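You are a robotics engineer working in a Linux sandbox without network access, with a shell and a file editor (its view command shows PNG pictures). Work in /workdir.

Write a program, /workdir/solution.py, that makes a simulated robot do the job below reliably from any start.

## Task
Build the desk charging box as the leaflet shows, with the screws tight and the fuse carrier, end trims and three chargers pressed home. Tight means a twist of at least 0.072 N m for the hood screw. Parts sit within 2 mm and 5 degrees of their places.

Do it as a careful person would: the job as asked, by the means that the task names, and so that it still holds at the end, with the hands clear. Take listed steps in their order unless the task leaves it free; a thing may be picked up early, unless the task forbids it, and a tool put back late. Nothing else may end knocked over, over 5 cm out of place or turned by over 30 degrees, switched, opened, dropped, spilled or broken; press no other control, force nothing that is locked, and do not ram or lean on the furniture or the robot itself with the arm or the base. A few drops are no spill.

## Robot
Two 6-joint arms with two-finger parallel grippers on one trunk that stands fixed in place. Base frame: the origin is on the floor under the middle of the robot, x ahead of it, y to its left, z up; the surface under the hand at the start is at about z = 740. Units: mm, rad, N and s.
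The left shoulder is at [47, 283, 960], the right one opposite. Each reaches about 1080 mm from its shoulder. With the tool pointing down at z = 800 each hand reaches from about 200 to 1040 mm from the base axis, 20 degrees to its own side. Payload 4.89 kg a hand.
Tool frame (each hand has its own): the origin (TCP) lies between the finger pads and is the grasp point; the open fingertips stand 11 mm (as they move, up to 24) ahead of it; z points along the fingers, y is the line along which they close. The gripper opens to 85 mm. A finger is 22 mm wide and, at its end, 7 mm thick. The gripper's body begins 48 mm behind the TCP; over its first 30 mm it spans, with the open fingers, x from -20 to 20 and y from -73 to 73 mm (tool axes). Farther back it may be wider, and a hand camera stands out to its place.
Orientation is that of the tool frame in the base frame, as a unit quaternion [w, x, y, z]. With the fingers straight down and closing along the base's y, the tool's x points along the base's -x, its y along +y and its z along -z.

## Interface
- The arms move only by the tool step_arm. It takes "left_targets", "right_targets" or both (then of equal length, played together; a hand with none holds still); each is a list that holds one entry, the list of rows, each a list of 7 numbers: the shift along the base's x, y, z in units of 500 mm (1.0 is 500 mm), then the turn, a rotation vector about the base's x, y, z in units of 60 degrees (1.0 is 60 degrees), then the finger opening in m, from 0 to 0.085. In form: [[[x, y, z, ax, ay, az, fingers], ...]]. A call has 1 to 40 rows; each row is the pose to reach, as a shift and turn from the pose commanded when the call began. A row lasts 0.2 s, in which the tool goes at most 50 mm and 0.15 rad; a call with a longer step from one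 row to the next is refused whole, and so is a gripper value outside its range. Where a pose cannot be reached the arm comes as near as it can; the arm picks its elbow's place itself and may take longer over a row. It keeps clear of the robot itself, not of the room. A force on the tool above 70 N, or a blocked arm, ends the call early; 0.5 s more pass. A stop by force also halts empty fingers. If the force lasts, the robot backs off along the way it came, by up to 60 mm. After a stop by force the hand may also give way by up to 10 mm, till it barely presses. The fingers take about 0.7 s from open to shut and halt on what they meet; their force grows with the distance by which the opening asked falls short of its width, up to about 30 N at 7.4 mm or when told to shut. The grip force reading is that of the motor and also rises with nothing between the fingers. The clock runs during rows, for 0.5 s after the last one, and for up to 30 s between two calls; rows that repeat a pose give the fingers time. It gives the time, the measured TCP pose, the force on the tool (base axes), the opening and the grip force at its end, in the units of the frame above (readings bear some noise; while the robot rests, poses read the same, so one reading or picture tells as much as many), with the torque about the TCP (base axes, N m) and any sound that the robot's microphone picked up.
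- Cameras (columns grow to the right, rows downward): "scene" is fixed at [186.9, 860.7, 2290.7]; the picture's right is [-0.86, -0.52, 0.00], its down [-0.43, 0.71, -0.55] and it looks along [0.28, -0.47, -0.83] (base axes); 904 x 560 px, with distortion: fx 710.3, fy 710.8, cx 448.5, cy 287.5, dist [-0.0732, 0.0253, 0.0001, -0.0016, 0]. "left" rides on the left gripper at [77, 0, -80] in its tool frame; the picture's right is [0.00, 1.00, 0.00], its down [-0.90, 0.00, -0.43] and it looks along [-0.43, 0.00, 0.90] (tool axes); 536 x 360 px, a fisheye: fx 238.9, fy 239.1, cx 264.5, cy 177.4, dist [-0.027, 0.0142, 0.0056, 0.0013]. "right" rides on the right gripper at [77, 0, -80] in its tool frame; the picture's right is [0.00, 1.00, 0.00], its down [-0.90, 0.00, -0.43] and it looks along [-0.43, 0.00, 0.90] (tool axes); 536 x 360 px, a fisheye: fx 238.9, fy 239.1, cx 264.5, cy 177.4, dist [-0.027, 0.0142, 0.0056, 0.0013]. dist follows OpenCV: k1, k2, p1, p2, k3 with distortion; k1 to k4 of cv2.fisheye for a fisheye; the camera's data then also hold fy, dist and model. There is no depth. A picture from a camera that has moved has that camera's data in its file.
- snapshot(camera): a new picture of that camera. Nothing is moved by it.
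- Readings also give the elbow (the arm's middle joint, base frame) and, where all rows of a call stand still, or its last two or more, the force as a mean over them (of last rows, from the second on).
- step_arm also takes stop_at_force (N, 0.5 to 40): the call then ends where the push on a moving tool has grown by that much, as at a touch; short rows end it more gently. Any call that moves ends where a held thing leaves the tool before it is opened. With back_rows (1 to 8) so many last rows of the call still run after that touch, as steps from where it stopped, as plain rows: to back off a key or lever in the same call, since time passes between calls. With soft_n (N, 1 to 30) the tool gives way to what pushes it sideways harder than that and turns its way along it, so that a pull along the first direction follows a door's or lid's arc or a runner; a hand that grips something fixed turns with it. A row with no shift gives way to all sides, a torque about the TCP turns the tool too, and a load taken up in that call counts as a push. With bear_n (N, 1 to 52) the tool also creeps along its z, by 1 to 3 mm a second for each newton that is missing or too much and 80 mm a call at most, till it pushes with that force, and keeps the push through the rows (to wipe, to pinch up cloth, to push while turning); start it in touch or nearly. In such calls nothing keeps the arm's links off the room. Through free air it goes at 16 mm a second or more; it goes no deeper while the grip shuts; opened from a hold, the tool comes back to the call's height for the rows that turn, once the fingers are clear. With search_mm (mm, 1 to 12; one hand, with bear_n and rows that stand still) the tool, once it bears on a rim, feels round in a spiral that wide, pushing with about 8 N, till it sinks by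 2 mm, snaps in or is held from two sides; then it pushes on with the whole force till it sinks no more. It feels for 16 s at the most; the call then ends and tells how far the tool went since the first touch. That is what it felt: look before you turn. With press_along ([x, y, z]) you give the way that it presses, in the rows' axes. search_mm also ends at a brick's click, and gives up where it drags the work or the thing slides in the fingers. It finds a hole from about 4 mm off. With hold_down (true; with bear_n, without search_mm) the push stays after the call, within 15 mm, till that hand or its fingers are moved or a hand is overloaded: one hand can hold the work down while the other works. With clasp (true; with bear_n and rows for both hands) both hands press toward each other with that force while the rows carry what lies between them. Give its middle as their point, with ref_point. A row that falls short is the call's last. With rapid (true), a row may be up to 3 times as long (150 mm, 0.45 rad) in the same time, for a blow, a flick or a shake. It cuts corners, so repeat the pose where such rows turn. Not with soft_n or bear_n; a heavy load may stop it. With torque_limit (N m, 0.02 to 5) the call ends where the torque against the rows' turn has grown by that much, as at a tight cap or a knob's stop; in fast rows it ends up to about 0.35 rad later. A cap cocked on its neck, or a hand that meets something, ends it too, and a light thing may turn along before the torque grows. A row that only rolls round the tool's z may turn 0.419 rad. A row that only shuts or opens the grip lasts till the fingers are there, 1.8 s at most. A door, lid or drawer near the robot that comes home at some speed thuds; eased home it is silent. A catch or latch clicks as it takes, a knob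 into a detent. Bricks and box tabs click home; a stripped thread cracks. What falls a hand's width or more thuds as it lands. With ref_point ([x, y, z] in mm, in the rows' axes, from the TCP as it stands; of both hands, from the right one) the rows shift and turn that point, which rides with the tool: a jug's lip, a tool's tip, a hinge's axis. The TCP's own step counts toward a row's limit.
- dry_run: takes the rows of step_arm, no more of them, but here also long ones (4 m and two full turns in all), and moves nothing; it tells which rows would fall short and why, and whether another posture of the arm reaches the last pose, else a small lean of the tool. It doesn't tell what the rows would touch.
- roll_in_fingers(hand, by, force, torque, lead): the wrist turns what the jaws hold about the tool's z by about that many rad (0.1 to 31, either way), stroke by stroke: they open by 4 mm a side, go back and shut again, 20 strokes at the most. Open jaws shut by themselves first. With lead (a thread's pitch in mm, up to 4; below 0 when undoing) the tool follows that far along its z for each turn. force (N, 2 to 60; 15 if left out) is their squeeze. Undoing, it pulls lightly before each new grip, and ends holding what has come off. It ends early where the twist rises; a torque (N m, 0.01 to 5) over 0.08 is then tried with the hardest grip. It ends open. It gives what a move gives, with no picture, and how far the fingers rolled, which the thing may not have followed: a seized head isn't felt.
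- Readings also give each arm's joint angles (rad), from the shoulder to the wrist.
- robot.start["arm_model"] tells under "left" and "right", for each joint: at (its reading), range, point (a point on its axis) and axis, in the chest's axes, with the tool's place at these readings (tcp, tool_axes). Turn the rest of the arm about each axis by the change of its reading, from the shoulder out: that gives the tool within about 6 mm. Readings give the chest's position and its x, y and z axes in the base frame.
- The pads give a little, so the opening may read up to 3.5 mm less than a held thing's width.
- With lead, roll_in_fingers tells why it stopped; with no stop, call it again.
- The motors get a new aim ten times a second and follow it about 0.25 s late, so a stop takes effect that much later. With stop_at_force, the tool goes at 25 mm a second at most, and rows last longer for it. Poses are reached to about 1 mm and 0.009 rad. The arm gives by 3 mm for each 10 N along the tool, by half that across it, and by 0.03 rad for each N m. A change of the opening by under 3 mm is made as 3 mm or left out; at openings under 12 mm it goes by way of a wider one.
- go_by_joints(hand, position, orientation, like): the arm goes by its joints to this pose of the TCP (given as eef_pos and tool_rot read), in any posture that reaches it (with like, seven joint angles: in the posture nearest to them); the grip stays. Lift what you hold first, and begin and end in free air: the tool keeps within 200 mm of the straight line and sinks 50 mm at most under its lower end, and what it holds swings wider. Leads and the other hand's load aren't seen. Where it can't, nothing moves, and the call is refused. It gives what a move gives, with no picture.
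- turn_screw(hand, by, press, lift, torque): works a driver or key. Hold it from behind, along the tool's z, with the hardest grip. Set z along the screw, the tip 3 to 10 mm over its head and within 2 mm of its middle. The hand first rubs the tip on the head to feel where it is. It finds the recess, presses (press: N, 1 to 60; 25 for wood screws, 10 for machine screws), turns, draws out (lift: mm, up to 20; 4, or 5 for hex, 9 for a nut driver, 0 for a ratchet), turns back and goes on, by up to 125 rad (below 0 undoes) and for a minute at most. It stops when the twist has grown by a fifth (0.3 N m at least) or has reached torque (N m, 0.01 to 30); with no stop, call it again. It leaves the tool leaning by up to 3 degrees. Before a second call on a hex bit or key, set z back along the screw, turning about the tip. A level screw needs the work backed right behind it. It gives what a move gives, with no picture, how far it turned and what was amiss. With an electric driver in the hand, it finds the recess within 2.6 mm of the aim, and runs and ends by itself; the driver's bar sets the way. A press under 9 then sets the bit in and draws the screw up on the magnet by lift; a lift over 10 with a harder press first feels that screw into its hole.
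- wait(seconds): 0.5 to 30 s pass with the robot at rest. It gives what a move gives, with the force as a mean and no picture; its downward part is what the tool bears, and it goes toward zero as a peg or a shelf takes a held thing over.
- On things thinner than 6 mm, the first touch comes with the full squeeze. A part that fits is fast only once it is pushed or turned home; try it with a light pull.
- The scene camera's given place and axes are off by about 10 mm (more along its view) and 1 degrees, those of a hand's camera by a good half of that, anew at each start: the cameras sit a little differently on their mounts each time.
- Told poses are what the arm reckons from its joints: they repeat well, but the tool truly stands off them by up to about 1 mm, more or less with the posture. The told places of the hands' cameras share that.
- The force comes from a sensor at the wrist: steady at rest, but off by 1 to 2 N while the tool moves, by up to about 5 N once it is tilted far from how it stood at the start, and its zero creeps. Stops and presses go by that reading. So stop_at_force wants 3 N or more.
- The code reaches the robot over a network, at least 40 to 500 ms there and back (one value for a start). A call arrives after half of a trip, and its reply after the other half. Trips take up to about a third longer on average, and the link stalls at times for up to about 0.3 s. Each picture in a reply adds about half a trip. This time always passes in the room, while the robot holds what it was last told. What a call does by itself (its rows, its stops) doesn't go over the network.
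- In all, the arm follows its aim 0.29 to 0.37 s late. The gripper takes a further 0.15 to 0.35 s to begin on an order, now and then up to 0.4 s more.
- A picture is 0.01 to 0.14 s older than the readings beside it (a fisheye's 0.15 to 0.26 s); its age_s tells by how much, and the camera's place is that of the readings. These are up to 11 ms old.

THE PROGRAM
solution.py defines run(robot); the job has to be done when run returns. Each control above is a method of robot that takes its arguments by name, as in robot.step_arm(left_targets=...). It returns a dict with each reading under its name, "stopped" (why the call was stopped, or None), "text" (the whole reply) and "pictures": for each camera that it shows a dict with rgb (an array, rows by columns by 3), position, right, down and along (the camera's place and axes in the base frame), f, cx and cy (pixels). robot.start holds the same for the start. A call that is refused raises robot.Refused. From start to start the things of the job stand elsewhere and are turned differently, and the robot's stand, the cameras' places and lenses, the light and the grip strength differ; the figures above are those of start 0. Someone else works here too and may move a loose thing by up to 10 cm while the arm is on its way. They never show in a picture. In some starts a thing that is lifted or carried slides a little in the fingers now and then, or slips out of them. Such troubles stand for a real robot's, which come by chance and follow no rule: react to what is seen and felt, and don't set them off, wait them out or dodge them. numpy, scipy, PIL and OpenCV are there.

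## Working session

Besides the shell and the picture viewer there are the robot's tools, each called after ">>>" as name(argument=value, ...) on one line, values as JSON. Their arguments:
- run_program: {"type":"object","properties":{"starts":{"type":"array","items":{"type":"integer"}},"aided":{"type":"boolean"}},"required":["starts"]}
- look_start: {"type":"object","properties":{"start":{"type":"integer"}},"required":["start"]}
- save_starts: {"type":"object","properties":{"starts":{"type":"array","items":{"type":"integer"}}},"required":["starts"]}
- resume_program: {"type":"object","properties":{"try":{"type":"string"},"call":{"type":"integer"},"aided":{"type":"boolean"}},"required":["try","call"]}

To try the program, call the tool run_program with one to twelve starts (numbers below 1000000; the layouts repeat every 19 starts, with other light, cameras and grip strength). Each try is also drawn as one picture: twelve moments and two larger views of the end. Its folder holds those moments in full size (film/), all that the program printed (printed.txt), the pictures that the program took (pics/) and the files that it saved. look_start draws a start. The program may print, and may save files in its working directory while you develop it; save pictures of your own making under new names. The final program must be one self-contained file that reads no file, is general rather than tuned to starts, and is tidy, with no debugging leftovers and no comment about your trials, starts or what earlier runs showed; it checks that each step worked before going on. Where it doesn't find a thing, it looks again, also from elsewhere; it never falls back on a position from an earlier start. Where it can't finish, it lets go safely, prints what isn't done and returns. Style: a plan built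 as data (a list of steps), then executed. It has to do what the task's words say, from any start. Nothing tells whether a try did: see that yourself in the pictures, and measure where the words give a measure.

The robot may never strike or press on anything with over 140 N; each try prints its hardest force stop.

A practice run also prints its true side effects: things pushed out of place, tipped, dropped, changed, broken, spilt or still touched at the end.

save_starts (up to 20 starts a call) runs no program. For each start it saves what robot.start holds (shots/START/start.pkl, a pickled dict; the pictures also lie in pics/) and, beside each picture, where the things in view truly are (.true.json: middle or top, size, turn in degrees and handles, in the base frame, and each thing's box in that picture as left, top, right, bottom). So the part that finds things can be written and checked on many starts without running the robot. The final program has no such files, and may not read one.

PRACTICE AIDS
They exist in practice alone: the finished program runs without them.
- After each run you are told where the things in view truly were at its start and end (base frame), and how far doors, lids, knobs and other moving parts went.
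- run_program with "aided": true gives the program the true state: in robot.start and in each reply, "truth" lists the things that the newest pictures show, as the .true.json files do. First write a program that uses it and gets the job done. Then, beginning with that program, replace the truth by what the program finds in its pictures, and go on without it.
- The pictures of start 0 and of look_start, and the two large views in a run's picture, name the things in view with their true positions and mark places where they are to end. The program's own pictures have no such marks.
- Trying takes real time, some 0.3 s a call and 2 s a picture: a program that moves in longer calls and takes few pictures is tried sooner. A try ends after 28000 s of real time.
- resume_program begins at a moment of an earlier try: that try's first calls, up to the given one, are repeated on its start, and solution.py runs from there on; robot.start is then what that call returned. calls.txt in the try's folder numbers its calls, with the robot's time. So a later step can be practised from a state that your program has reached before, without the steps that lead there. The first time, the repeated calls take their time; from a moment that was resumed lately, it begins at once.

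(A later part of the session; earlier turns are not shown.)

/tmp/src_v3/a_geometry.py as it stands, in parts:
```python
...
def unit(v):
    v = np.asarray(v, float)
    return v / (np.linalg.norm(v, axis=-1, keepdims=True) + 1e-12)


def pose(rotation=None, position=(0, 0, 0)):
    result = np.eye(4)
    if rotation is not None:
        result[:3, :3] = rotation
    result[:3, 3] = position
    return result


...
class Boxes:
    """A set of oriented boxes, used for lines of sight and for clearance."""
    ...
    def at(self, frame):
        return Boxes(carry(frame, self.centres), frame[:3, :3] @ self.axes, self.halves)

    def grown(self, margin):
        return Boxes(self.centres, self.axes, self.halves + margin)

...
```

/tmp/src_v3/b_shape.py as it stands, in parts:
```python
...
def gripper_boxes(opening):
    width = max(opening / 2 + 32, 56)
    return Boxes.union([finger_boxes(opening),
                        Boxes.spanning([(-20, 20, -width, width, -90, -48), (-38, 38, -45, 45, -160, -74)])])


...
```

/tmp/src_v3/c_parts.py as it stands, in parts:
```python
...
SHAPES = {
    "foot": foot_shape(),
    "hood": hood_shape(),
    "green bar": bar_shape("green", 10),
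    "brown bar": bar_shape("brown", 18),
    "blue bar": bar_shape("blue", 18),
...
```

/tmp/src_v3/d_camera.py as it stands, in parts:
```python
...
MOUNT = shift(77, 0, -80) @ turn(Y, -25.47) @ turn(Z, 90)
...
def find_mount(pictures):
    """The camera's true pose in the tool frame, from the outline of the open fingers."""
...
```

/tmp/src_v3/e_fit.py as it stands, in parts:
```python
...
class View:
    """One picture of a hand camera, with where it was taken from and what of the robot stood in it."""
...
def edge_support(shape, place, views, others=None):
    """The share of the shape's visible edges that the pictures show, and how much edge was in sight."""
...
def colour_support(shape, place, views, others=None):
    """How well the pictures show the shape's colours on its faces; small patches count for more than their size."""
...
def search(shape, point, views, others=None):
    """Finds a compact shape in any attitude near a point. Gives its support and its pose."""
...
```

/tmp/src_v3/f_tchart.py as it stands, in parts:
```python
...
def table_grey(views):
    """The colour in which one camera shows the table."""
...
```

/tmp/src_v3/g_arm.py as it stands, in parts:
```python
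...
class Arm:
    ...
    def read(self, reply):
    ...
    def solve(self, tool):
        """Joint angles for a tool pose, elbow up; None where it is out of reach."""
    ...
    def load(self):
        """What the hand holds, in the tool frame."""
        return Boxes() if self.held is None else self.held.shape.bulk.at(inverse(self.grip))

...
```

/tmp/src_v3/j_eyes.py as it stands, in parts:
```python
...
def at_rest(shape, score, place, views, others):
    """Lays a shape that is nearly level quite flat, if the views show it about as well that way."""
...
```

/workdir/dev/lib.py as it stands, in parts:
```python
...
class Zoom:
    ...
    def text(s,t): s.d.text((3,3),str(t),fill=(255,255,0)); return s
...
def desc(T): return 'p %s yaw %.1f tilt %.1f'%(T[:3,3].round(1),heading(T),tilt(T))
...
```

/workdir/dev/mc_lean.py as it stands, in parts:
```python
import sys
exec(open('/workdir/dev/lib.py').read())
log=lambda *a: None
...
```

View /workdir/pics/a.png

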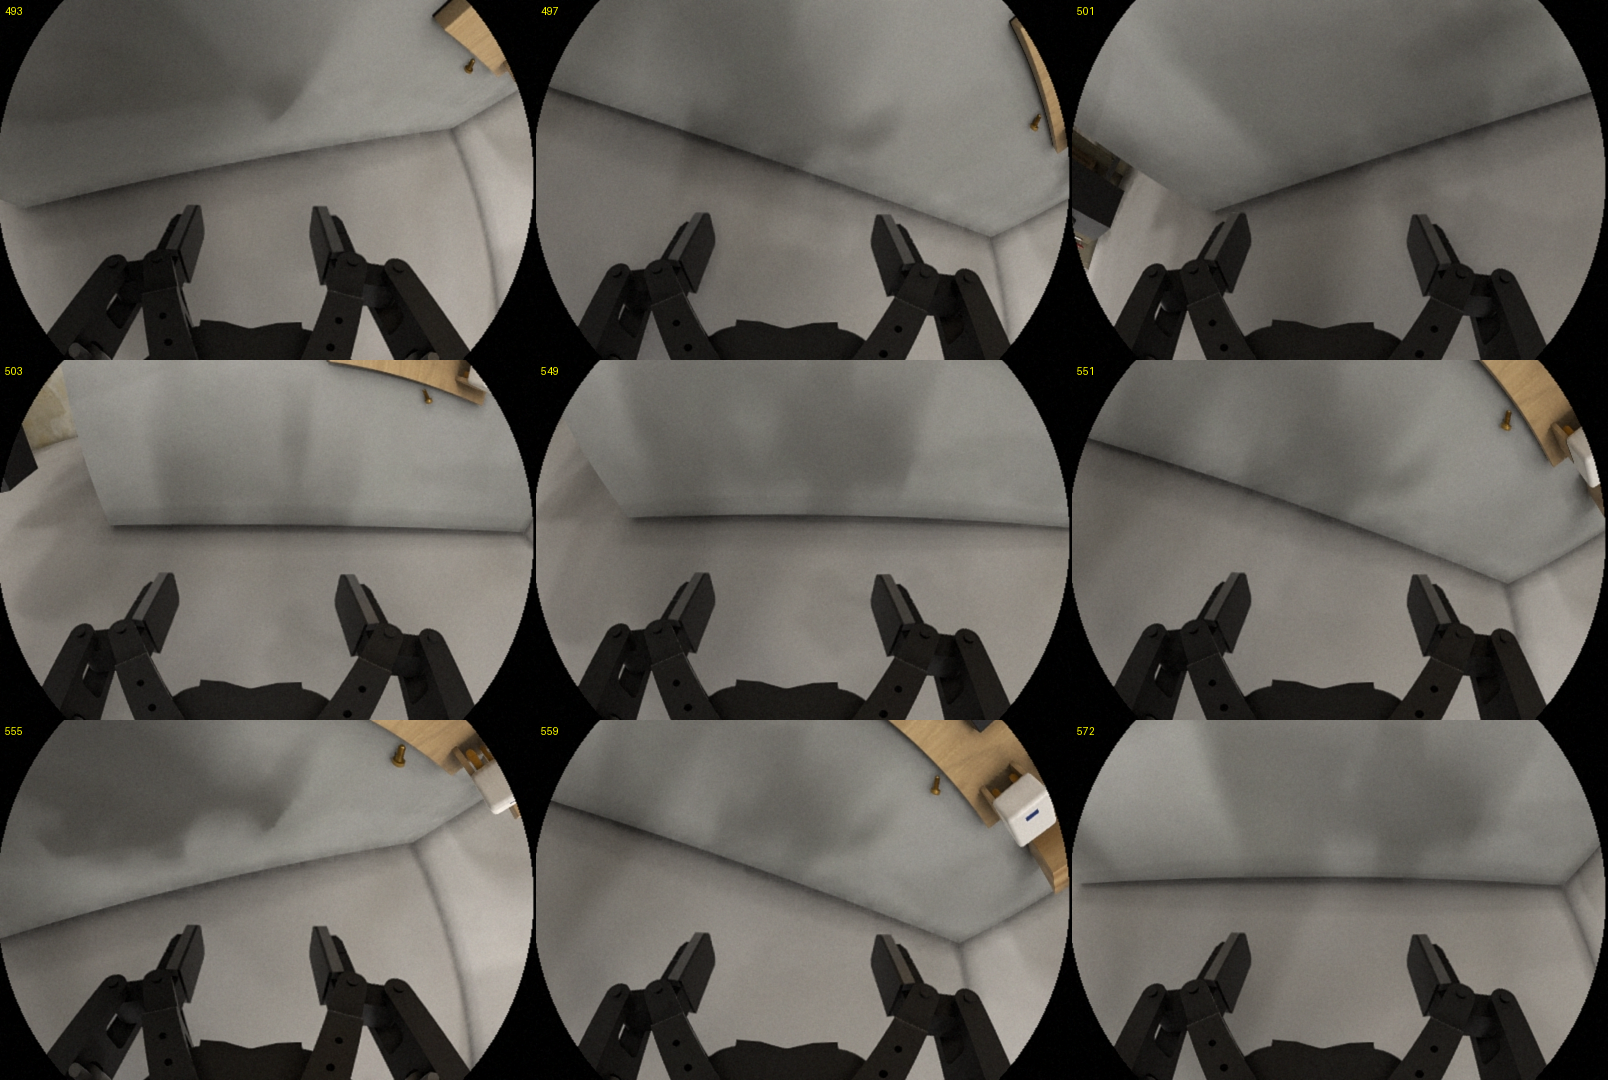

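```bash
cd /workdir; python3 - <<'E'
from PIL import Image, ImageDraw
names=['077_left','087_left','090_left','138_left','141_left','160_left','162_left','171_right','174_right']
W,H=536,360
im=Image.new('RGB',(W*3,H*3))
for i,n in enumerate(names):
    p=Image.open(f'runs/046_start145/pics/{n}.png').convert('RGB')
    ImageDraw.Draw(p).text((5,5),n,fill=(255,255,0))
    im.paste(p,((i%3)*W,(i//3)*H))
im.save('pics/a.png')
E
cat dev/lib.py
```

```text
"""loads src/*.py into one namespace, plus offline helpers"""
import glob, pickle, os, json, time
for _f in sorted(glob.glob('/workdir/src/*.py')):
    exec(compile(open(_f).read(), _f, 'exec'))
log=print
def rel(A, B):
    r = inverse(A) @ B; return '%s %s' % (r[:3, 3].round(2), np.degrees(rotation_vector(r)).round(1))
from PIL import Image, ImageDraw
np.set_printoptions(suppress=True, linewidth=170, precision=2)
def tile(ims, cols, out='/workdir/pics/a.png'):
    ims=[Image.fromarray(i) if isinstance(i,np.ndarray) else i for i in ims]
    w=max(i.size[0] for i in ims);h=max(i.size[1] for i in ims)
    W=Image.new('RGB',(w*cols,h*((len(ims)+cols-1)//cols)))
    for i,im in enumerate(ims): W.paste(im,((i%cols)*w,(i//cols)*h))
    W.save(out)
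def q2R(q): return Rotation.from_quat([q[1], q[2], q[3], q[0]]).as_matrix()
def table_white(pics):
    px=np.concatenate([p['rgb'][20:200:3,90:440:3].reshape(-1,3) for p in pics]).astype(float)
    ch=px/px.sum(1,keepdims=True).clip(1); ok=(abs(ch-1/3).max(1)<0.06)&(px.mean(1)>70)
    return np.median(px[ok],0)
def old_views(run):
    V=[pickle.load(open(f,'rb')) for f in sorted(glob.glob(f'/workdir/runs/{run}/v*.pkl'))]
    out=[None]*len(V)
    for h in ('left','right'):
        ids=[i for i,v in enumerate(V) if v['cam']==h]
        if not ids: continue
        m=find_mount([V[i]['pic'] for i in ids[:4]]); w=table_white([V[i]['pic'] for i in ids])
        for i in ids:
            p=V[i]['pic']; R=Rotation.from_matrix(np.column_stack([p['right'],p['down'],p['along']])).as_matrix()@MOUNT[:3,:3].T
            T=pose(R,V[i]['p']); out[i]=View(p,T,m,w,gripper_boxes(85).grown(1).at(T)); out[i].truth=V[i]['truth']; out[i].hand=h
    return out
class Zoom:
    def __init__(s, view, P, half, size=420, gain=1, gamma=1, up=None):
        w=unit(np.asarray(P,float)-view.eye); r=unit(np.cross(w,up if up is not None else (Z if abs(w[2])<.97 else X))); u=np.cross(r,w)
        s.view=view; s.P=np.asarray(P,float); s.r=r; s.u=u; s.w=w; s.k=size/2/half; s.size=size
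        t=(np.arange(size)+.5-size/2)/s.k; G=s.P+t[None,:,None]*r-t[:,None,None]*u; uv=view.project(G).astype(np.float32)
        im=cv2.remap(view.image,uv[...,0],uv[...,1],cv2.INTER_CUBIC)
        s.im=Image.fromarray((255*np.clip(im*gain/255,0,1)**gamma).astype(np.uint8)); s.d=ImageDraw.Draw(s.im)
    def px(s,Q):
        d=np.asarray(Q,float)-s.view.eye; q=s.view.eye+d*((s.P-s.view.eye)@s.w/(d@s.w))[...,None]-s.P
        return np.stack([q@s.r,-q@s.u],-1)*s.k+s.size/2
    def shape(s,shape,T,others=None,col=(0,255,0)):
        for x,y in s.px(carry(T,Edges(shape,T,s.view,others).points)): s.d.rectangle([x-1,y-1,x,y],fill=col)
        return s
    def text(s,t): s.d.text((3,3),str(t),fill=(255,255,0)); return s
def ortho(view,T,xr,yr,k=8,gain=1,gamma=1,step=5,label=''):
    xs=np.arange(xr[0],xr[1],1/k)+.5/k; ys=np.arange(yr[1],yr[0],-1/k)-.5/k
    G=carry(T,np.stack(np.broadcast_arrays(xs[None],ys[:,None],0.),-1)); uv=view.project(G).astype(np.float32)
    im=Image.fromarray((255*np.clip(cv2.remap(view.image,uv[...,0],uv[...,1],cv2.INTER_CUBIC)*gain/255,0,1)**gamma).astype(np.uint8)); d=ImageDraw.Draw(im,'RGBA')
    for x in np.arange(np.ceil(xr[0]/step)*step,xr[1],step): u=(x-xr[0])*k; d.line([(u,0),(u,len(ys))],fill=(255,255,0,45)); d.text((u+1,0),'%g'%x,fill=(255,255,0,255))
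    for y in np.arange(np.ceil(yr[0]/step)*step,yr[1],step): v=(yr[1]-y)*k; d.line([(0,v),(len(xs),v)],fill=(255,255,0,45)); d.text((0,v+1),'%g'%y,fill=(255,255,0,255))
    d.text((30,12),label,fill=(0,255,255,255)); return im
def desc(T): return 'p %s yaw %.1f tilt %.1f'%(T[:3,3].round(1),heading(T),tilt(T))
def load_view(run,n):
    d=pickle.load(open(glob.glob(f'/workdir/runs/{run}*')[0]+f'/w{n:03d}.pkl' if not os.path.isdir(f'/workdir/runs/{run}') else f'/workdir/runs/{run}/w{n:03d}.pkl','rb')); p=d['pic']; p['rgb']=cv2.imdecode(d['png'],1)
    v=View(p,d['tool'],d['mount'],d['white'],Boxes(**d['screens'])); v.d=d; v.n=n; v.picture=p; return v
def load_views(run):
    r=run if os.path.isdir(f'/workdir/runs/{run}') else os.path.basename(glob.glob(f'/workdir/runs/{run}*')[0])
    return [load_view(r,n) for n in range(len(glob.glob(f'/workdir/runs/{r}/w*.pkl')))]
def offline(state, cls=None, start=None):
    d=pickle.load(open(state,'rb')); s=int(state.split('_start')[1].split('/')[0]) if start is None else start
    class R: start=pickle.load(open(f'/workdir/shots/{s%19}/start.pkl','rb'))
    c=(cls or Fitter)(R); c.room=Boxes(**d['room']); c.things=[Thing(**t) for t in d['things']]; vars(c).update(d.get('more', {}))
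    for a,st in zip(c.arms,d['arms']):
        vars(a).update(st); a.held=None if st['held'] is None else c.things[st['held']]
        a.tool=c.home(a); a.joints=a.solve(a.tool)
    return c
def draw_screw(z,T,col=(0,255,0)):
    n=z.size; yy,xx=np.mgrid[:n,:n]; m=np.zeros((n,n),np.uint8)
    for b,(x,y) in zip(BEADS,z.px(carry(T,BEADS[:,:3]))): m|=((xx-x)**2+(yy-y)**2<(b[3]*z.k)**2)
    for cnt in cv2.findContours(m,cv2.RETR_LIST,cv2.CHAIN_APPROX_NONE)[0]:
        for x,y in cnt[::3,0]: z.d.point((int(x),int(y)),fill=col)
    return z
NAME={'charging box foot':'foot','green busbar':'green bar','brown busbar':'brown bar','blue busbar':'blue bar','fuse block':'fuse block','switch module':'switch','socket module':'socket','usb module':'usb','window hood':'hood','fuse carrier':'fuse carrier','hood screw':'screw','end trim':'trim','cube charger':'charger'}
def all_truth(V):
    out={}
    for v in V:
        for t in v.d['truth'] or []: out[(t['name'],*np.round(np.array(t['centre'][:2])/3))]=dict(t,kind=NAME.get(t['name'],t['name']))
    return list(out.values())
def survey_views(run):
    V=load_views(run); out=[]
    for h in ('right','left'):
        W=[v for v in V if v.d['hand']==h]; m=find_mount([v.picture for v in W[:4]])
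        N=[View(v.picture,v.tool,m,(1,1,1),v.screens) for v in W]; w=table_grey(N[:4])
        for n,v in zip(N,W): n.white=w.astype(np.float32); n.d=v.d; n.n=v.n; n.picture=v.picture
        out+=N
    return sorted(out,key=lambda v:v.n)
```

View /workdir/pics/a.png

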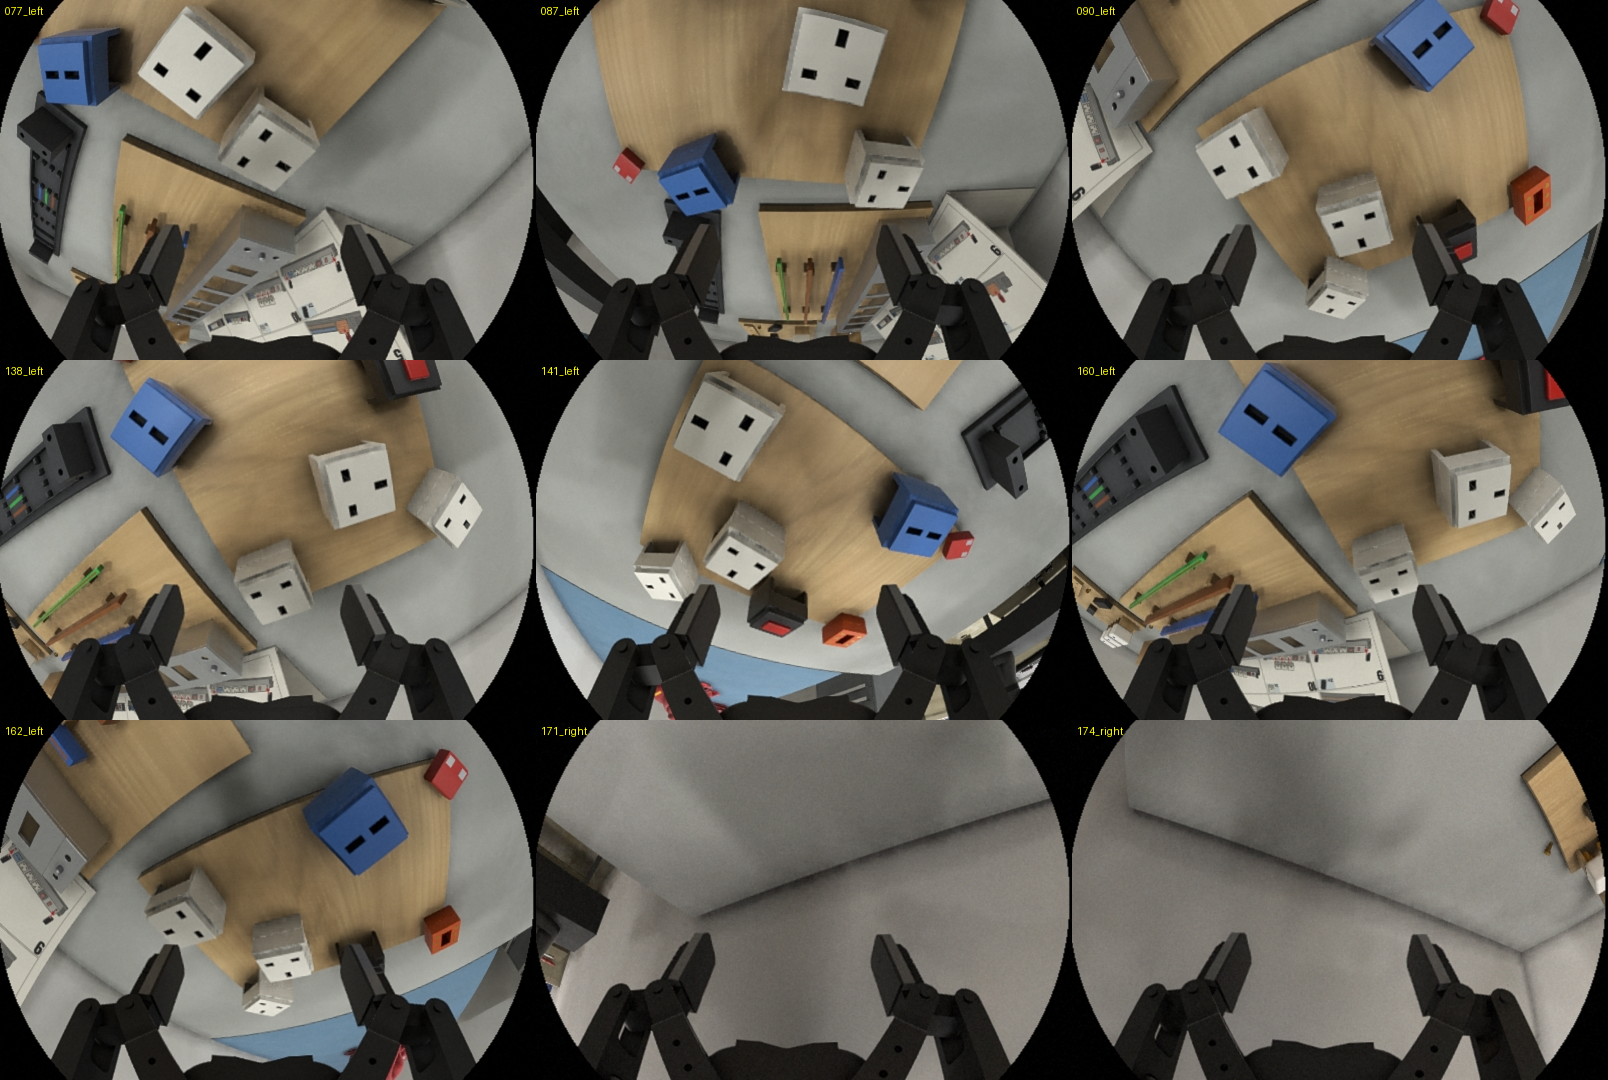

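```bash
cd /workdir; cat src/e_fit.py; sed -n 1,200p src/d_camera.py
```

```text
# ---------------------------------------------------------------- fitting shapes to pictures

# Ranges of log(red / green), log(green / blue) and brightness, with the table's grey as the unit.
COLOURS = {
    "black": ((-0.09, 0.22), (-0.11, 0.35), (0.0, 0.55)),
    "hole": ((-2.0, 2.0), (-2.0, 2.0), (0.0, 0.55)),
    "blue": ((-1.5, -0.12), (-1.2, -0.30), (0.25, 2.5)),
    "green": ((-1.5, -0.10), (0.35, 1.2), (0.3, 2.5)),
    "brown": ((0.30, 0.60), (0.12, 0.60), (0.3, 1.05)),
    "orange": ((0.52, 1.6), (0.36, 2.0), (0.3, 2.5)),
    "red": ((0.55, 2.0), (-0.15, 0.2), (0.3, 2.5)),
    "grey": ((-0.03, 0.14), (-0.06, 0.19), (0.45, 1.25)),
    "white": ((-0.02, 0.11), (-0.02, 0.15), (0.65, 3.0)),
    "steel": ((-0.05, 0.35), (-0.06, 0.2), (0.35, 2.0)),
    "brass": ((0.12, 0.6), (0.55, 2.5), (0.15, 2.5)),
    "copper": ((-0.5, 0.7), (-0.7, 0.9), (0.25, 2.5)),
    "wood": ((0.12, 0.25), (0.22, 0.45), (0.4, 1.5)),
}


def likeness(colours, name):
    """From 0 to 1, how well each colour fits the named one."""
    logs = np.log(colours + 0.04)
    features = logs[..., 0] - logs[..., 1], logs[..., 1] - logs[..., 2], colours.max(-1)
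    excess = sum((np.maximum(0, np.maximum(low - value, value - high)) / soft) ** 2
                 for value, (low, high), soft in zip(features, COLOURS[name], (0.06, 0.07, 0.13)))
    return np.exp(-excess)


class View:
    """One picture of a hand camera, with where it was taken from and what of the robot stood in it."""

    def __init__(self, picture, tool, mount, white, screens):
        self.lens = Lens(picture)
        self.tool = tool
        self.camera = tool @ mount
        self.eye = self.camera[:3, 3]
        self.into = inverse(self.camera)
        self.image = picture["rgb"].astype(np.float32)
        self.white = np.asarray(white, np.float32)
        self.screens = screens

    def project(self, points):
        return self.lens.project(carry(self.into, points))

    def rays(self, pixels):
        return self.lens.rays(pixels) @ self.camera[:3, :3].T

    def sees(self, points, others=None):
        seen = self.lens.covers(self.project(points))
        for boxes in (self.screens, others):
            if boxes is not None:
                seen[seen] = ~boxes.hide(self.eye, points[seen])
        return seen

    def colours(self, points):
        """Colours at these points, scaled so that the table reads (1, 1, 1)."""
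        return sample(self.image, self.project(points)) / self.white


class Edges:
    """The edge points of a placed shape that one view shows, in the shape's frame."""

    def __init__(self, shape, place, view, others=None, stride=1):
        eye = carry(inverse(place), view.eye)
        points, alongs, outs, radii, marks = (
            values[::stride] for values in (shape.points, shape.alongs, shape.outs, shape.radii, shape.marks))
        lifted = points + 0.25 * outs
        seen = marks > 0
        if radii.any():
            core = points - outs * (radii * np.sqrt(2))[:, None]
            sideways = unit(np.cross(alongs, core - eye))
            facing = (sideways * outs).sum(1)
            points = core + sideways * (np.sign(facing) * radii)[:, None]
            seen &= (radii == 0) | (abs(facing) > 0.7)
        seen[seen] = view.sees(carry(place, lifted[seen]), others)
        seen[seen] = ~shape.boxes.hide(eye, lifted[seen])
        self.view, self.points = view, points[seen]
        relative = view.into @ place
        alongs = alongs[seen] @ relative[:3, :3].T
        self.pixels, self.normals, length = view.lens.line(carry(relative, self.points), alongs)
        self.weight = np.minimum(1, length * shape.spacing * stride / 2) * marks[seen]

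    def match(self, reach):
        """Finds the picture's edges nearby: their offsets in pixels and how clear they are."""
        offsets, values, slope = profiles(self.view.image, self.pixels, self.normals, reach)
        self.places, heights = peaks(offsets, np.linalg.norm(slope, axis=2))
        contrast = heights / (1.2 + 0.012 * values[:, 1:-1].mean(2))
        self.quality = contrast ** 2 / (contrast ** 2 + 4)
        return self


def matched_edges(shape, place, views, others, reach, stride=1):
    every = [Edges(shape, place, view, others, stride) for view in views]
    return [edges.match(reach) for edges in every if len(edges.points) > 2]


FREE = (20, 20, 20, 0.5, 0.5, 0.5)
LYING = (20, 20, 0.02, 1e-4, 1e-4, 0.5)


def refine(shape, place, views, others=None, slack=FREE, axes=None, reaches=(5, 3, 2, 1.5), stride=1):
    """Moves the shape onto the pictures' edges. slack tells how freely, along and about the given axes."""
    first = place
    axes = np.eye(3) if axes is None else axes[:3, :3]
    stiffness = np.diag(1 / np.square(slack)) * 2
    for reach in reaches:
        data = matched_edges(shape, place, views, others, reach, stride)
        if not data:
            break
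        for spread in (0.6 * reach, 0.4 * reach, 0.3 * reach):
            pivot = pose(axes, carry(place, shape.middle))
            drift = inverse(pivot) @ place @ inverse(first) @ pivot
            system, target = stiffness.copy(), -stiffness @ np.r_[drift[:3, 3], rotation_vector(drift)]
            for edges in data:
                view, normals, weight = edges.view, edges.normals, edges.weight
                points = carry(place, edges.points)
                seen = carry(view.into, points)
                misses = edges.places - ((view.lens.project(seen) - edges.pixels) * normals).sum(1)[:, None]
                trust = edges.quality / (1 + (misses / spread) ** 2) ** 2
                best = (np.arange(len(trust)), trust.argmax(1))
                pull = view.lens.slope(seen, normals) @ view.into[:3, :3] @ axes
                rows = np.c_[pull, np.cross((points - pivot[:3, 3]) @ axes, pull)]
                system += rows.T @ (rows * (weight * trust[best])[:, None])
                target += rows.T @ (weight * trust[best] * misses[best])
            place = pivot @ twist(np.linalg.solve(system, target)) @ inverse(pivot) @ place
    return place


def edge_support(shape, place, views, others=None):
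    """The share of the shape's visible edges that the pictures show, and how much edge was in sight."""
    found = total = 0.0
    for edges in matched_edges(shape, place, views, others, 2):
        found += edges.weight @ (edges.quality * np.exp(-(edges.places / 1.2) ** 2)).max(1)
        total += edges.weight.sum()
    return found / (total + 5), total


def facing_skin(shape, place, view, others=None):
    eye = carry(inverse(place), view.eye)
    lifted = shape.skin + 0.25 * shape.normals
    seen = (unit(eye - shape.skin) * shape.normals).sum(1) > 0.2
    seen[seen] = view.sees(carry(place, lifted[seen]), others)
    seen[seen] = ~shape.boxes.hide(eye, lifted[seen])
    return np.flatnonzero(seen)


def colour_support(shape, place, views, others=None):
    """How well the pictures show the shape's colours on its faces; small patches count for more than their size."""
    sums, counts = np.zeros((2, len(shape.colours)))
    for view in views:
        seen = facing_skin(shape, place, view, others)
        colours = view.colours(carry(place, shape.skin[seen]))
        for index, name in enumerate(shape.colours):
            chosen = shape.tints[seen] == index
            sums[index] += likeness(colours[chosen], name).sum()
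            counts[index] += chosen.sum()
    weights = np.sqrt(counts)
    return weights @ (sums / np.maximum(counts, 1)) / (weights.sum() + 0.2)


def support(shape, place, views, others=None):
    return edge_support(shape, place, views, others)[0] * colour_support(shape, place, views, others) ** 0.7


def sphere_points(count):
    height = (np.arange(count) + 0.5) / count
    angle = np.arange(count) * np.pi * (3 - np.sqrt(5))
    return np.stack([np.sqrt(1 - height ** 2) * np.cos(angle), np.sqrt(1 - height ** 2) * np.sin(angle), height], 1)


CUBE_TURNS = Rotation.create_group("O").as_matrix()


class Patch:
    """The piece of a picture round a point, with its edges sorted by direction."""

    def __init__(self, view, point, radius, colours):
        self.view = view
        scale = view.lens.focal[0] / np.linalg.norm(point - view.eye)
        middle, half = view.project(point), 1.25 * (radius + 14) * scale + 4
        self.corner = np.clip(np.round(middle - half), 0, view.lens.size - 8).astype(int)
        far = np.clip(np.round(middle + half), self.corner + 8, view.lens.size).astype(int)
        image = cv2.GaussianBlur(view.image[self.corner[1]:far[1], self.corner[0]:far[0]], (0, 0), 0.8)
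        self.likeness = [likeness(image / view.white, name) for name in colours]
        down, right = np.gradient(image, axis=(0, 1))
        xx, xy, yy = (cv2.GaussianBlur((a * b).sum(2), (0, 0), 1.0)
                      for a, b in ((right, right), (right, down), (down, down)))
        self.angle = np.arctan2(2 * xy, xx - yy) / 2
        contrast = np.hypot(2 * xy, xx - yy) / (1.5 + 0.015 * image.mean(2)) ** 2
        self.strength = contrast / (contrast + 4) * (np.hypot(2 * xy, xx - yy) / (xx + yy + 1e-6)) ** 4
        self.blur = max(1.0, 1.3 * scale)

    def planes(self, point, radius, colour):
        """For edge pixels on or beside the colour: the normal of the plane through eye and edge, and a weight."""
        beside = cv2.dilate(cv2.blur(self.likeness[colour], (3, 3)), np.ones((5, 5)))
        row, column = np.nonzero(self.strength * beside > 0.15)
        pixels, angle = np.c_[column, row] + self.corner, self.angle[row, column]
        rays = self.view.rays(pixels)
        normals = unit(np.cross(rays, self.view.rays(pixels + np.c_[-np.sin(angle), np.cos(angle)])))
        depth = np.linalg.norm(point - self.view.eye)
        aside = np.linalg.norm(np.cross(rays, point - self.view.eye), axis=1)
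        weights = (self.strength * beside)[row, column] * np.exp(-(aside / (radius + 3)) ** 6)
        return normals, weights * self.view.sees(self.view.eye + depth * rays)

    def edge_maps(self):
        bins = np.arange(8) * np.pi / 8
        maps = [self.strength * np.maximum(np.cos(2 * (self.angle - b)), 0) ** 3 for b in bins]
        square = np.ones((2 * int(self.blur / 1.5) + 1,) * 2)
        return np.stack([cv2.GaussianBlur(cv2.dilate(m.astype(np.float32), square), (0, 0), self.blur / 1.5)
                         for m in maps])

    def look_up(self, maps, layers, pixels):
        spot = np.clip(np.round(pixels - self.corner).astype(int), 0, np.array(maps.shape[:0:-1]) - 1)
        return maps[layers, spot[..., 1], spot[..., 0]]


def displacements(pivot, xs, ys, zs, axis=Z, angles=(0,)):
    """Every shift along the pivot's axes combined with every turn about one of them."""
    moves = np.repeat([turn(axis, angle) for angle in angles], len(xs) * len(ys) * len(zs), axis=0)
    moves[:, :3, 3] = np.tile(grid(xs, ys, zs).reshape(-1, 3), (len(angles), 1))
    return pivot @ moves @ inverse(pivot)


def steps(reach, step):
    return np.arange(-int(reach / step), int(reach / step) + 1) * step


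def hunt(shape, place, views, others, moves, slack, axes=None, loyalty=1.02):
    """Tries the shape displaced in each of these ways and fits the best few. Gives support and pose.

    A displaced fit wins only if its support is greater by the factor loyalty.
    """
    lines, length, tints, area = np.zeros(len(moves)), 5.0, np.zeros(len(moves)), 1.0
    for view in views:
        edges, skin = Edges(shape, place, view, others, 2), facing_skin(shape, place, view, others)
        if len(edges.points) < 5 or not len(skin):
            continue
        chosen = slice(None, None, len(edges.points) // 300 + 1)
        skin = skin[np.random.default_rng(0).permutation(len(skin))[:300]]
        points = carry(place, np.r_[edges.points[chosen], shape.skin[skin]])
        nearest = points[np.argsort(np.linalg.norm(points - view.eye, axis=1))[len(points) // 4]]
        travel = np.ptp(moves[:, :3, :3] @ nearest + moves[:, :3, 3], axis=0).max()
        piece = Patch(view, nearest, 2 * shape.radius + travel, shape.colours)
        layers = np.round(np.arctan2(*edges.normals[chosen].T[::-1]) * 8 / np.pi).astype(int) % 8
        weights = np.bincount(shape.tints[skin])[shape.tints[skin]] ** -0.5
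        edge_maps, colour_maps = piece.edge_maps(), np.stack(piece.likeness)
        for batch in np.array_split(np.arange(len(moves)), len(moves) // 400 + 1):
            into = (view.into @ moves[batch]).astype(np.float32)
            pixels = view.lens.project(points.astype(np.float32) @ into[:, :3, :3].transpose(0, 2, 1)
                                       + into[:, None, :3, 3])
            lines[batch] += piece.look_up(edge_maps, layers, pixels[:, :len(layers)]) @ edges.weight[chosen]
            tints[batch] += piece.look_up(colour_maps, shape.tints[skin], pixels[:, len(layers):]) @ weights
        length, area = length + edges.weight[chosen].sum(), area + weights.sum()
    trials = []
    for index in np.argsort(-lines * tints)[:40]:
        if len(trials) < 3 and all(max(gap(moves[index] @ place, other)) > 3 for other in trials):
            trials.append(moves[index] @ place)
    trials = [refine(shape, trial, views, others, slack, axes, (3, 2, 1.5)) for trial in [place, *trials]]
    scores = [support(shape, trial, views, others) for trial in trials]
    best = int(np.argmax(np.array(scores) * np.r_[loyalty, np.ones(len(scores) - 1)]))
    return scores[best], trials[best]


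def dark_spot(place, radius, views, others, reach=3.5):
    """The middle of a round hole near the origin of a pose, in its xy plane; None if it does not show."""
    offsets = steps(reach + radius + 2, 0.2)
    plane = grid(offsets, offsets, [0])[:, :, 0]
    distance = np.linalg.norm(grid(*[steps(radius + 2, 0.2)] * 2), axis=2)
    disc, ring = (mask.astype(np.float32)
                  for mask in (distance < radius, (distance > radius) & (distance < radius + 2)))
    contrast, count = 0.0, 1e-6
    for view in views:
        points = carry(place, plane.reshape(-1, 3))
        seen = view.sees(points + 0.3 * place[:3, 2], others).reshape(plane.shape[:2]).astype(np.float32)
        light = view.colours(points).mean(1).reshape(seen.shape)
        if seen.mean() > 0.5:
            dark = np.maximum(1 - light / np.median(light[seen > 0]), 0) * seen
            inner, outer = (cv2.matchTemplate(dark, mask, cv2.TM_CCORR)
                            / (cv2.matchTemplate(seen, mask, cv2.TM_CCORR) + 60) for mask in (disc, ring))
            contrast, count = contrast + inner - outer, count + 1
    if np.max(contrast) / count < 0.3:
        return None
    best = np.array(np.unravel_index(contrast.argmax(), contrast.shape))
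    return carry(place, (*(best - (len(contrast) - 1) / 2) * 0.2, 0))


def box_frames(normals, weights, count):
    """The likeliest sets of three square directions for edges that lie in the given planes."""
    normals, weights = normals[weights > 0.05], weights[weights > 0.05]
    stride = len(weights) // 1500 + 1
    normals, weights = normals[::stride].astype(np.float32), weights[::stride].astype(np.float32)

    def votes(directions):
        return np.exp(-(directions.astype(np.float32) @ normals.T / 0.06) ** 2)

    def polish(frame):
        for _ in range(6):
            along = normals @ frame
            axis = abs(along).argmin(1)
            miss = along[np.arange(len(axis)), axis]
            rows, trust = np.cross(frame.T[axis], normals), weights * np.exp(-(miss / 0.08) ** 2)
            step = np.linalg.solve(rows.T @ (rows * trust[:, None]) + 0.3 * np.eye(3), -rows.T @ (trust * miss))
            frame = Rotation.from_rotvec(step).as_matrix() @ frame
        return frame, votes(frame.T).max(0) @ weights

    directions = sphere_points(2500)
    tally = votes(directions) @ weights
    firsts = [Z]
    while len(firsts) < 7:
        firsts.append(directions[tally.argmax()])
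        tally[abs(directions @ firsts[-1]) > np.cos(0.2)] = 0
    found = []
    for first in firsts:
        u = unit(np.cross(first, (0.6, 0.7, 0.1)))
        angles = np.radians(np.arange(0, 180, 2))[:, None]
        circle = np.cos(angles) * u + np.sin(angles) * np.cross(first, u)
        seen = votes(circle)
        tally = np.maximum(np.maximum(seen[:45], seen[45:]), votes(first[None])) @ weights
        for _ in range(2):
            best = tally.argmax()
            frame = np.column_stack([circle[best], circle[best + 45], first])
            found.append((frame, np.inf) if first is Z else polish(frame))
            tally[np.arange(best - 6, best + 7) % 45] = 0
    frames = []
    for frame, _ in sorted(found, key=lambda item: -item[1]):
        if all(abs(frame.T @ other).max(1).min() < np.cos(0.1) for other in frames):
            frames.append(frame)
    return frames[:count]


def search(shape, point, views, others=None):
    """Finds a compact shape in any attitude near a point. Gives its support and its pose."""
    views = [view for view in views if view.lens.covers(view.project(point), 10)]
    patches = [Patch(view, point, shape.radius + 7, shape.colours) for view in views]
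    if not patches:
        return 0.0, shift(*point)
    main = np.bincount(shape.tints).argmax()
    normals, weights = map(np.concatenate, zip(*[p.planes(point, shape.radius, main) for p in patches]))
    offsets = grid(steps(21, 3), steps(21, 3), steps(12, 3)).reshape(-1, 3)
    offsets = offsets[np.linalg.norm(offsets * (1, 1, 1.6), axis=1) < 21.5]
    prepared = [(p, p.edge_maps(), np.stack(p.likeness), p.view.project(point + offsets) - p.view.project(point))
                for p in patches]
    turns = []
    for cube in CUBE_TURNS:
        if not any(np.allclose(cube @ twin[:3, :3], other) for twin in shape.twins for other in turns):
            turns.append(cube)
    trials = []
    for frame, cube in itertools.product(box_frames(normals, weights, 6), turns):
        place = pose(frame @ cube, point) @ shift(*-shape.middle)
        lines, length, tints, area = 0.0, 5.0, 0.0, 1.0
        for p, edge_maps, colour_maps, moves in prepared:
            edges = Edges(shape, place, p.view, others, 3)
            layers = np.round(np.arctan2(*edges.normals.T[::-1]) * 8 / np.pi).astype(int) % 8
            lines = lines + p.look_up(edge_maps, layers, edges.pixels + moves[:, None]) @ edges.weight
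            skin = facing_skin(shape, place, p.view, others)[::3]
            pixels = p.view.project(carry(place, shape.skin[skin]))
            tints = tints + p.look_up(colour_maps, shape.tints[skin], pixels + moves[:, None]).sum(1)
            length, area = length + edges.weight.sum(), area + len(skin)
        score = lines / length * tints / area
        trials.append((score.max(), moved(place, offsets[score.argmax()])))
    trials.sort(key=lambda trial: -trial[0])
    places = [refine(shape, place, views, others, reaches=(5, 3), stride=2) for _, place in trials[:8]]
    best = max(places, key=lambda place: support(shape, place, views, others))
    return best_attitude(shape, refine(shape, best, views, others, reaches=(3, 2)), turns, views, others)


def best_attitude(shape, place, turns, views, others):
    """Tries the shape the other ways round in the same spot, and keeps the way that fits best; upright wins a tie."""
    def merit(way):
        return support(shape, way, views, others) * (1.04 if tilt(way) < 80 else 1)

    ways = [place @ pose(cube, shape.middle - cube @ shape.middle) for cube in turns]
    ways = [refine(shape, way, views, others, reaches=(4,), stride=2) for way in ways]
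    ways = sorted(ways, key=merit)[-3:]
    best = max((refine(shape, way, views, others, reaches=(3, 2, 1.5)) for way in [place, *ways]), key=merit)
    return support(shape, best, views, others), best


# ---------------------------------------------------------------- hand cameras

MOUNT = shift(77, 0, -80) @ turn(Y, -25.47) @ turn(Z, 90)

# Straight pieces of one open finger's outline in the tool frame; the other finger mirrors them.
FINGER_OUTLINE = np.array([
    ((-10.47, -42.52, 8.56), (-10.98, -42.70, -25.15)), ((6.09, -42.75, 11.10), (-7.25, -42.64, 10.74)),
    ((6.85, -56.18, -24.09), (6.61, -56.26, -10.51)), ((11.64, -71.70, -60.52), (11.57, -74.27, -41.25)),
    ((6.93, -67.37, -33.45), (6.55, -61.84, -31.09)), ((-11.57, -61.55, -43.37), (-12.17, -60.54, -53.89)),
    ((16.73, -35.98, -59.97), (16.34, -40.77, -54.45)), ((9.68, -14.77, -48.42), (9.55, -8.23, -48.36)),
    ((9.72, -6.63, -48.79), (9.63, -2.34, -49.91)), ((11.74, -73.31, -37.34), (11.68, -71.34, -35.29)),
    ((11.67, -69.12, -34.50), (11.72, -65.51, -35.17)), ((11.70, -56.06, -32.46), (11.84, -54.21, -29.66)),
    ((-11.05, -43.12, -26.33), (-10.74, -45.39, -26.49)), ((6.81, -56.18, -1.98), (7.11, -54.70, 2.39))])


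def sample(image, pixels):
    pixels = np.asarray(pixels, np.float32)
    count = pixels.size // 2
    padded = np.resize(pixels.reshape(-1, 2), (count // 1024 + 1, 1024, 2))
    values = cv2.remap(image, padded, None, cv2.INTER_LINEAR, borderMode=cv2.BORDER_REPLICATE)
    return values.reshape(-1, *image.shape[2:])[:count].reshape(*pixels.shape[:-1], *image.shape[2:])


class Lens:
    """The fisheye model."""

    def __init__(self, picture):
        self.focal = np.array([picture["f"], picture["fy"]])
        self.centre = np.array([picture["cx"], picture["cy"]])
        self.terms = np.array(picture["dist"], float)
        self.size = np.array(picture["rgb"].shape[1::-1])

    def _stretch(self, angle):
        square = angle * angle
        k = self.terms
        return 1 + square * (k[0] + square * (k[1] + square * (k[2] + square * k[3])))

    def project(self, points):
        radius = np.hypot(points[..., 0], points[..., 1]) + 1e-9
        angle = np.arctan2(radius, points[..., 2])
        return points[..., :2] * (angle * self._stretch(angle) / radius)[..., None] * self.focal + self.centre

    def rays(self, pixels):
        plane = (np.asarray(pixels, float) - self.centre) / self.focal
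        radius = np.hypot(plane[..., 0], plane[..., 1]) + 1e-9
        angle = radius
        for _ in range(6):
            angle = radius / self._stretch(angle)
        return np.concatenate([plane * (np.sin(angle) / radius)[..., None], np.cos(angle)[..., None]], -1)

    def covers(self, pixels, margin=3):
        inside = ((pixels > margin) & (pixels < self.size - 1 - margin)).all(-1)
        return inside & (np.linalg.norm(pixels - self.centre, axis=-1) < self.centre[0] - margin)

    def line(self, points, alongs):
        """Pixels of edge points, the edge's unit normals there, and the pixels that 1 mm of it covers."""
        pixels = self.project(points)
        step = (self.project(points + 0.1 * alongs) - pixels) * 10
        length = np.linalg.norm(step, axis=-1) + 1e-9
        return pixels, np.stack([step[..., 1], -step[..., 0]], -1) / length[..., None], length

    def slope(self, points, normals):
        """How the pixel moves along each normal when the point moves."""
        pixels = self.project(points)
        return np.stack([((self.project(points + 0.01 * axis) - pixels) * normals).sum(-1) * 100
                         for axis in np.eye(3)], -1)


def profiles(image, pixels, normals, reach):
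    """The picture's values and their slope along short lines across edges, in steps of half a pixel."""
    offsets = np.arange(-reach - 2, reach + 2.1, 0.5)
    line = pixels[:, None] + normals[:, None] * offsets[:, None]
    beside = normals[:, None, ::-1] * (1.0, -1.0)
    values = (sample(image, line - beside) + sample(image, line) + sample(image, line + beside)) / 3
    slope = ndimage.gaussian_filter1d(values, 1.3, axis=1, order=1, truncate=3) * 2
    return offsets[3:-3], values[:, 3:-3], slope[:, 3:-3]


def peaks(offsets, strength):
    """Sub-pixel places of the local maxima in each row, with their heights (0 where there is none)."""
    before, here, after = strength[:, :-2], strength[:, 1:-1], strength[:, 2:]
    fine = np.clip((before - after) / (2 * (before - 2 * here + after) - 1e-9), -0.5, 0.5)
    return offsets[1:-1] + 0.5 * fine, np.where((here >= before) & (here > after), here, 0)


def find_mount(pictures):
    """The camera's true pose in the tool frame, from the outline of the open fingers."""
    lens = Lens(pictures[0])
    grey = np.max([picture["rgb"].mean(2) for picture in pictures], axis=0).astype(np.float32)
    counts = np.maximum(2, np.linalg.norm(np.diff(FINGER_OUTLINE, axis=1)[:, 0], axis=1) / 1.5).astype(int)
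    points = np.concatenate([np.linspace(a, b, n) for (a, b), n in zip(FINGER_OUTLINE, counts)])
    alongs = np.repeat(unit(FINGER_OUTLINE[:, 1] - FINGER_OUTLINE[:, 0]), counts, axis=0)
    points, alongs = np.r_[points, points * (1, -1, 1)], np.r_[alongs, alongs * (-1, 1, -1)]
    points, alongs = carry(inverse(MOUNT), points), alongs @ MOUNT[:3, :3]
    slopes = np.dstack(np.gradient(cv2.GaussianBlur(grey, (0, 0), 2.5))[::-1])
    trials = grid(np.arange(-18, 18.1, 1.5), np.arange(-18, 18.1, 1.5), np.arange(-24, 24.1, 2)).reshape(-1, 3)
    pixels = lens.project(points[::3] - trials[:, None])
    normals = lens.line(points[::3], alongs[::3])[1]
    votes = np.clip((sample(slopes, pixels) * normals).sum(2), -8, 8) * lens.covers(pixels)
    error, swell = shift(*trials[votes.sum(1).argmax()]), 0.0
    for reach in (6, 5, 4, 3, 2, 2, 2, 2):
        seen = carry(inverse(error), points)
        pixels, normals, _ = lens.line(seen, alongs @ error[:3, :3])
        offsets, _, slope = profiles(grey, pixels, normals, reach)
        places, heights = peaks(offsets, slope)
        miss = places[np.arange(len(places)), heights.argmax(1)] - swell
        weight = (heights.max(1) > 4) * lens.covers(pixels) / (1 + (miss * 5 / reach) ** 2)
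        pull = lens.slope(seen, normals)
        rows = np.c_[-pull, -np.cross(seen, pull), np.ones(len(pull))]
        stiffness = np.diag([0, 0, 0, 100, 100, 100, 0.1])
        state = np.r_[np.zeros(3), rotation_vector(error), swell]
        step = np.linalg.solve(rows.T @ (rows * weight[:, None]) + stiffness + 1e-6 * np.eye(7),
                               rows.T @ (weight * miss) - stiffness @ state)
        error, swell = error @ twist(step), swell + step[6]
    if np.mean(weight > 0.4) < 0.45:
        raise Trouble("the fingers' outline is not clear in the hand camera")
    return MOUNT @ error
```

```bash
cd /workdir; cat >> dev/lib.py <<'E'
def pic_of(run,name):
    d=json.load(open(f'/workdir/runs/{run}/pics/{name}.json')); d['rgb']=np.array(Image.open(f'/workdir/runs/{run}/pics/{name}.png').convert('RGB')); return d
def plain_views(run,hand):
    names=sorted(os.path.basename(f)[:-5] for f in glob.glob(f'/workdir/runs/{run}/pics/*_{hand}.json'))
    names=[n for n in names if not n.startswith('000')]
    def tool(p):
        R=Rotation.from_matrix(np.column_stack([p[k] for k in ('right','down','along')])).as_matrix()@MOUNT[:3,:3].T
        return pose(R,np.array(p['position'])-R@MOUNT[:3,3])
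    first=[pic_of(run,n) for n in names[:4]]; m=find_mount(first)
    def mk(p,w): T=tool(p); v=View(p,T,m,w,gripper_boxes(85).grown(.7).at(T)); v.picture=p; return v
    w=table_grey([mk(p,(1,1,1)) for p in first])
    return lambda n: mk(pic_of(run,f'{n:03d}_{hand}'),w)
E
cat > /tmp/ph.py <<'E'
exec(open('/workdir/dev/lib.py').read())
R=plain_views('046_start145','right')
for ids,pt in (((171,174),(480,-628,762)),((497,501),(505,-600,762)),((549,551),(560,-620,762)),((572,574),(737,-630,762))):
    V=[R(i) for i in ids]
    # point: closest approach of the sight lines
    A=np.zeros((3,3));b=np.zeros(3)
    for v in V:
        d=v.camera[:3,:3]@unit((0,-0.16,1)); P=np.eye(3)-np.outer(d,d); A+=P;b+=P@v.eye
    pt=np.linalg.solve(A,b)
    for k in ('socket','charger'):
        s,T=search(SHAPES[k],pt,V,Boxes()); s,T=at_rest(SHAPES[k],s,T,V,Boxes())
        print(ids,pt.round(),k,'%.2f'%s,'edge %.2f %.0f'%edge_support(SHAPES[k],T,V),'col %.2f'%colour_support(SHAPES[k],T,V),desc(T), V[0].white)
E
python3 /tmp/ph.py
for r in runs/038_* runs/045_* runs/044_*; do grep -h "\] small" $r/log.txt; done | cut -d']' -f2 | python3 -c "
import sys,re,collections
import numpy as np
d=collections.defaultdict(list)
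for l in sys.stdin:
    m=re.findall(r'([a-z][a-z ]*?) (\d\.\d\d)',l.replace('small ',''))
    k,s=max(m,key=lambda x:float(x[1])); d[k.strip()].append(float(s))
for k,v in d.items(): print(k,len(v),sorted(v)[:14],np.median(v))
"
```

```text
(171, 174) [ 484. -618.  761.] socket 0.43 edge 0.45 548 col 0.94 p [ 496.2 -603.8  738.8] yaw -158.7 tilt 42.3 [153.5  149.98 143.56]
(171, 174) [ 484. -618.  761.] charger 0.22 edge 0.32 294 col 0.57 p [ 479.1 -631.6  753.2] yaw -55.1 tilt 74.3 [153.5  149.98 143.56]
(497, 501) [ 508. -612.  759.] socket 0.37 edge 0.43 656 col 0.82 p [ 507.9 -598.2  741. ] yaw -158.2 tilt 39.6 [153.5  149.98 143.56]
(497, 501) [ 508. -612.  759.] charger 0.22 edge 0.36 421 col 0.50 p [ 502.  -597.5  732.3] yaw 21.3 tilt 39.4 [153.5  149.98 143.56]
(549, 551) [ 497. -420.  957.] socket 0.00 edge 0.00 0 col 0.00 p [ 496.9 -420.3  956.8] yaw 0.0 tilt 0.0 [153.5  149.98 143.56]
(549, 551) [ 497. -420.  957.] charger 0.00 edge 0.00 0 col 0.00 p [ 496.9 -420.3  956.8] yaw 0.0 tilt 0.0 [153.5  149.98 143.56]
(572, 574) [ 742. -616.  762.] socket 0.34 edge 0.35 425 col 0.94 p [ 745.  -614.5  784. ] yaw 3.9 tilt 137.9 [153.5  149.98 143.56]
(572, 574) [ 742. -616.  762.] charger 0.22 edge 0.31 360 col 0.59 p [ 779.1 -604.3  777.9] yaw 109.9 tilt 99.8 [153.5  149.98 143.56]
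fuse block 26 [0.55, 0.56, 0.61, 0.62, 0.62, 0.65, 0.68, 0.69, 0.69, 0.69, 0.7, 0.72, 0.72, 0.72] 0.72
usb 38 [0.02, 0.03, 0.05, 0.05, 0.05, 0.13, 0.17, 0.2, 0.2, 0.23, 0.27, 0.28, 0.54, 0.58] 0.755
trim 52 [0.74, 0.78, 0.79, 0.8, 0.8, 0.81, 0.81, 0.82, 0.82, 0.82, 0.82, 0.84, 0.85, 0.86] 0.885
switch 30 [0.39, 0.42, 0.43, 0.45, 0.46, 0.48, 0.48, 0.58, 0.59, 0.59, 0.6, 0.6, 0.62, 0.63] 0.64
fuse carrier 26 [0.59, 0.62, 0.64, 0.65, 0.65, 0.65, 0.66, 0.66, 0.67, 0.67, 0.67, 0.68, 0.68, 0.69] 0.685
socket 91 [0.19, 0.25, 0.29, 0.3, 0.31, 0.33, 0.33, 0.33, 0.38, 0.43, 0.45, 0.45, 0.57, 0.6] 0.75
charger 88 [0.17, 0.18, 0.21, 0.21, 0.26, 0.61, 0.63, 0.63, 0.63, 0.68, 0.74, 0.75, 0.75, 0.75] 0.82
screw 231 [0.0, 0.0, 0.0, 0.0, 0.0, 0.0, 0.0, 0.0, 0.0, 0.0, 0.0, 0.0, 0.0, 0.0] 0.68
```

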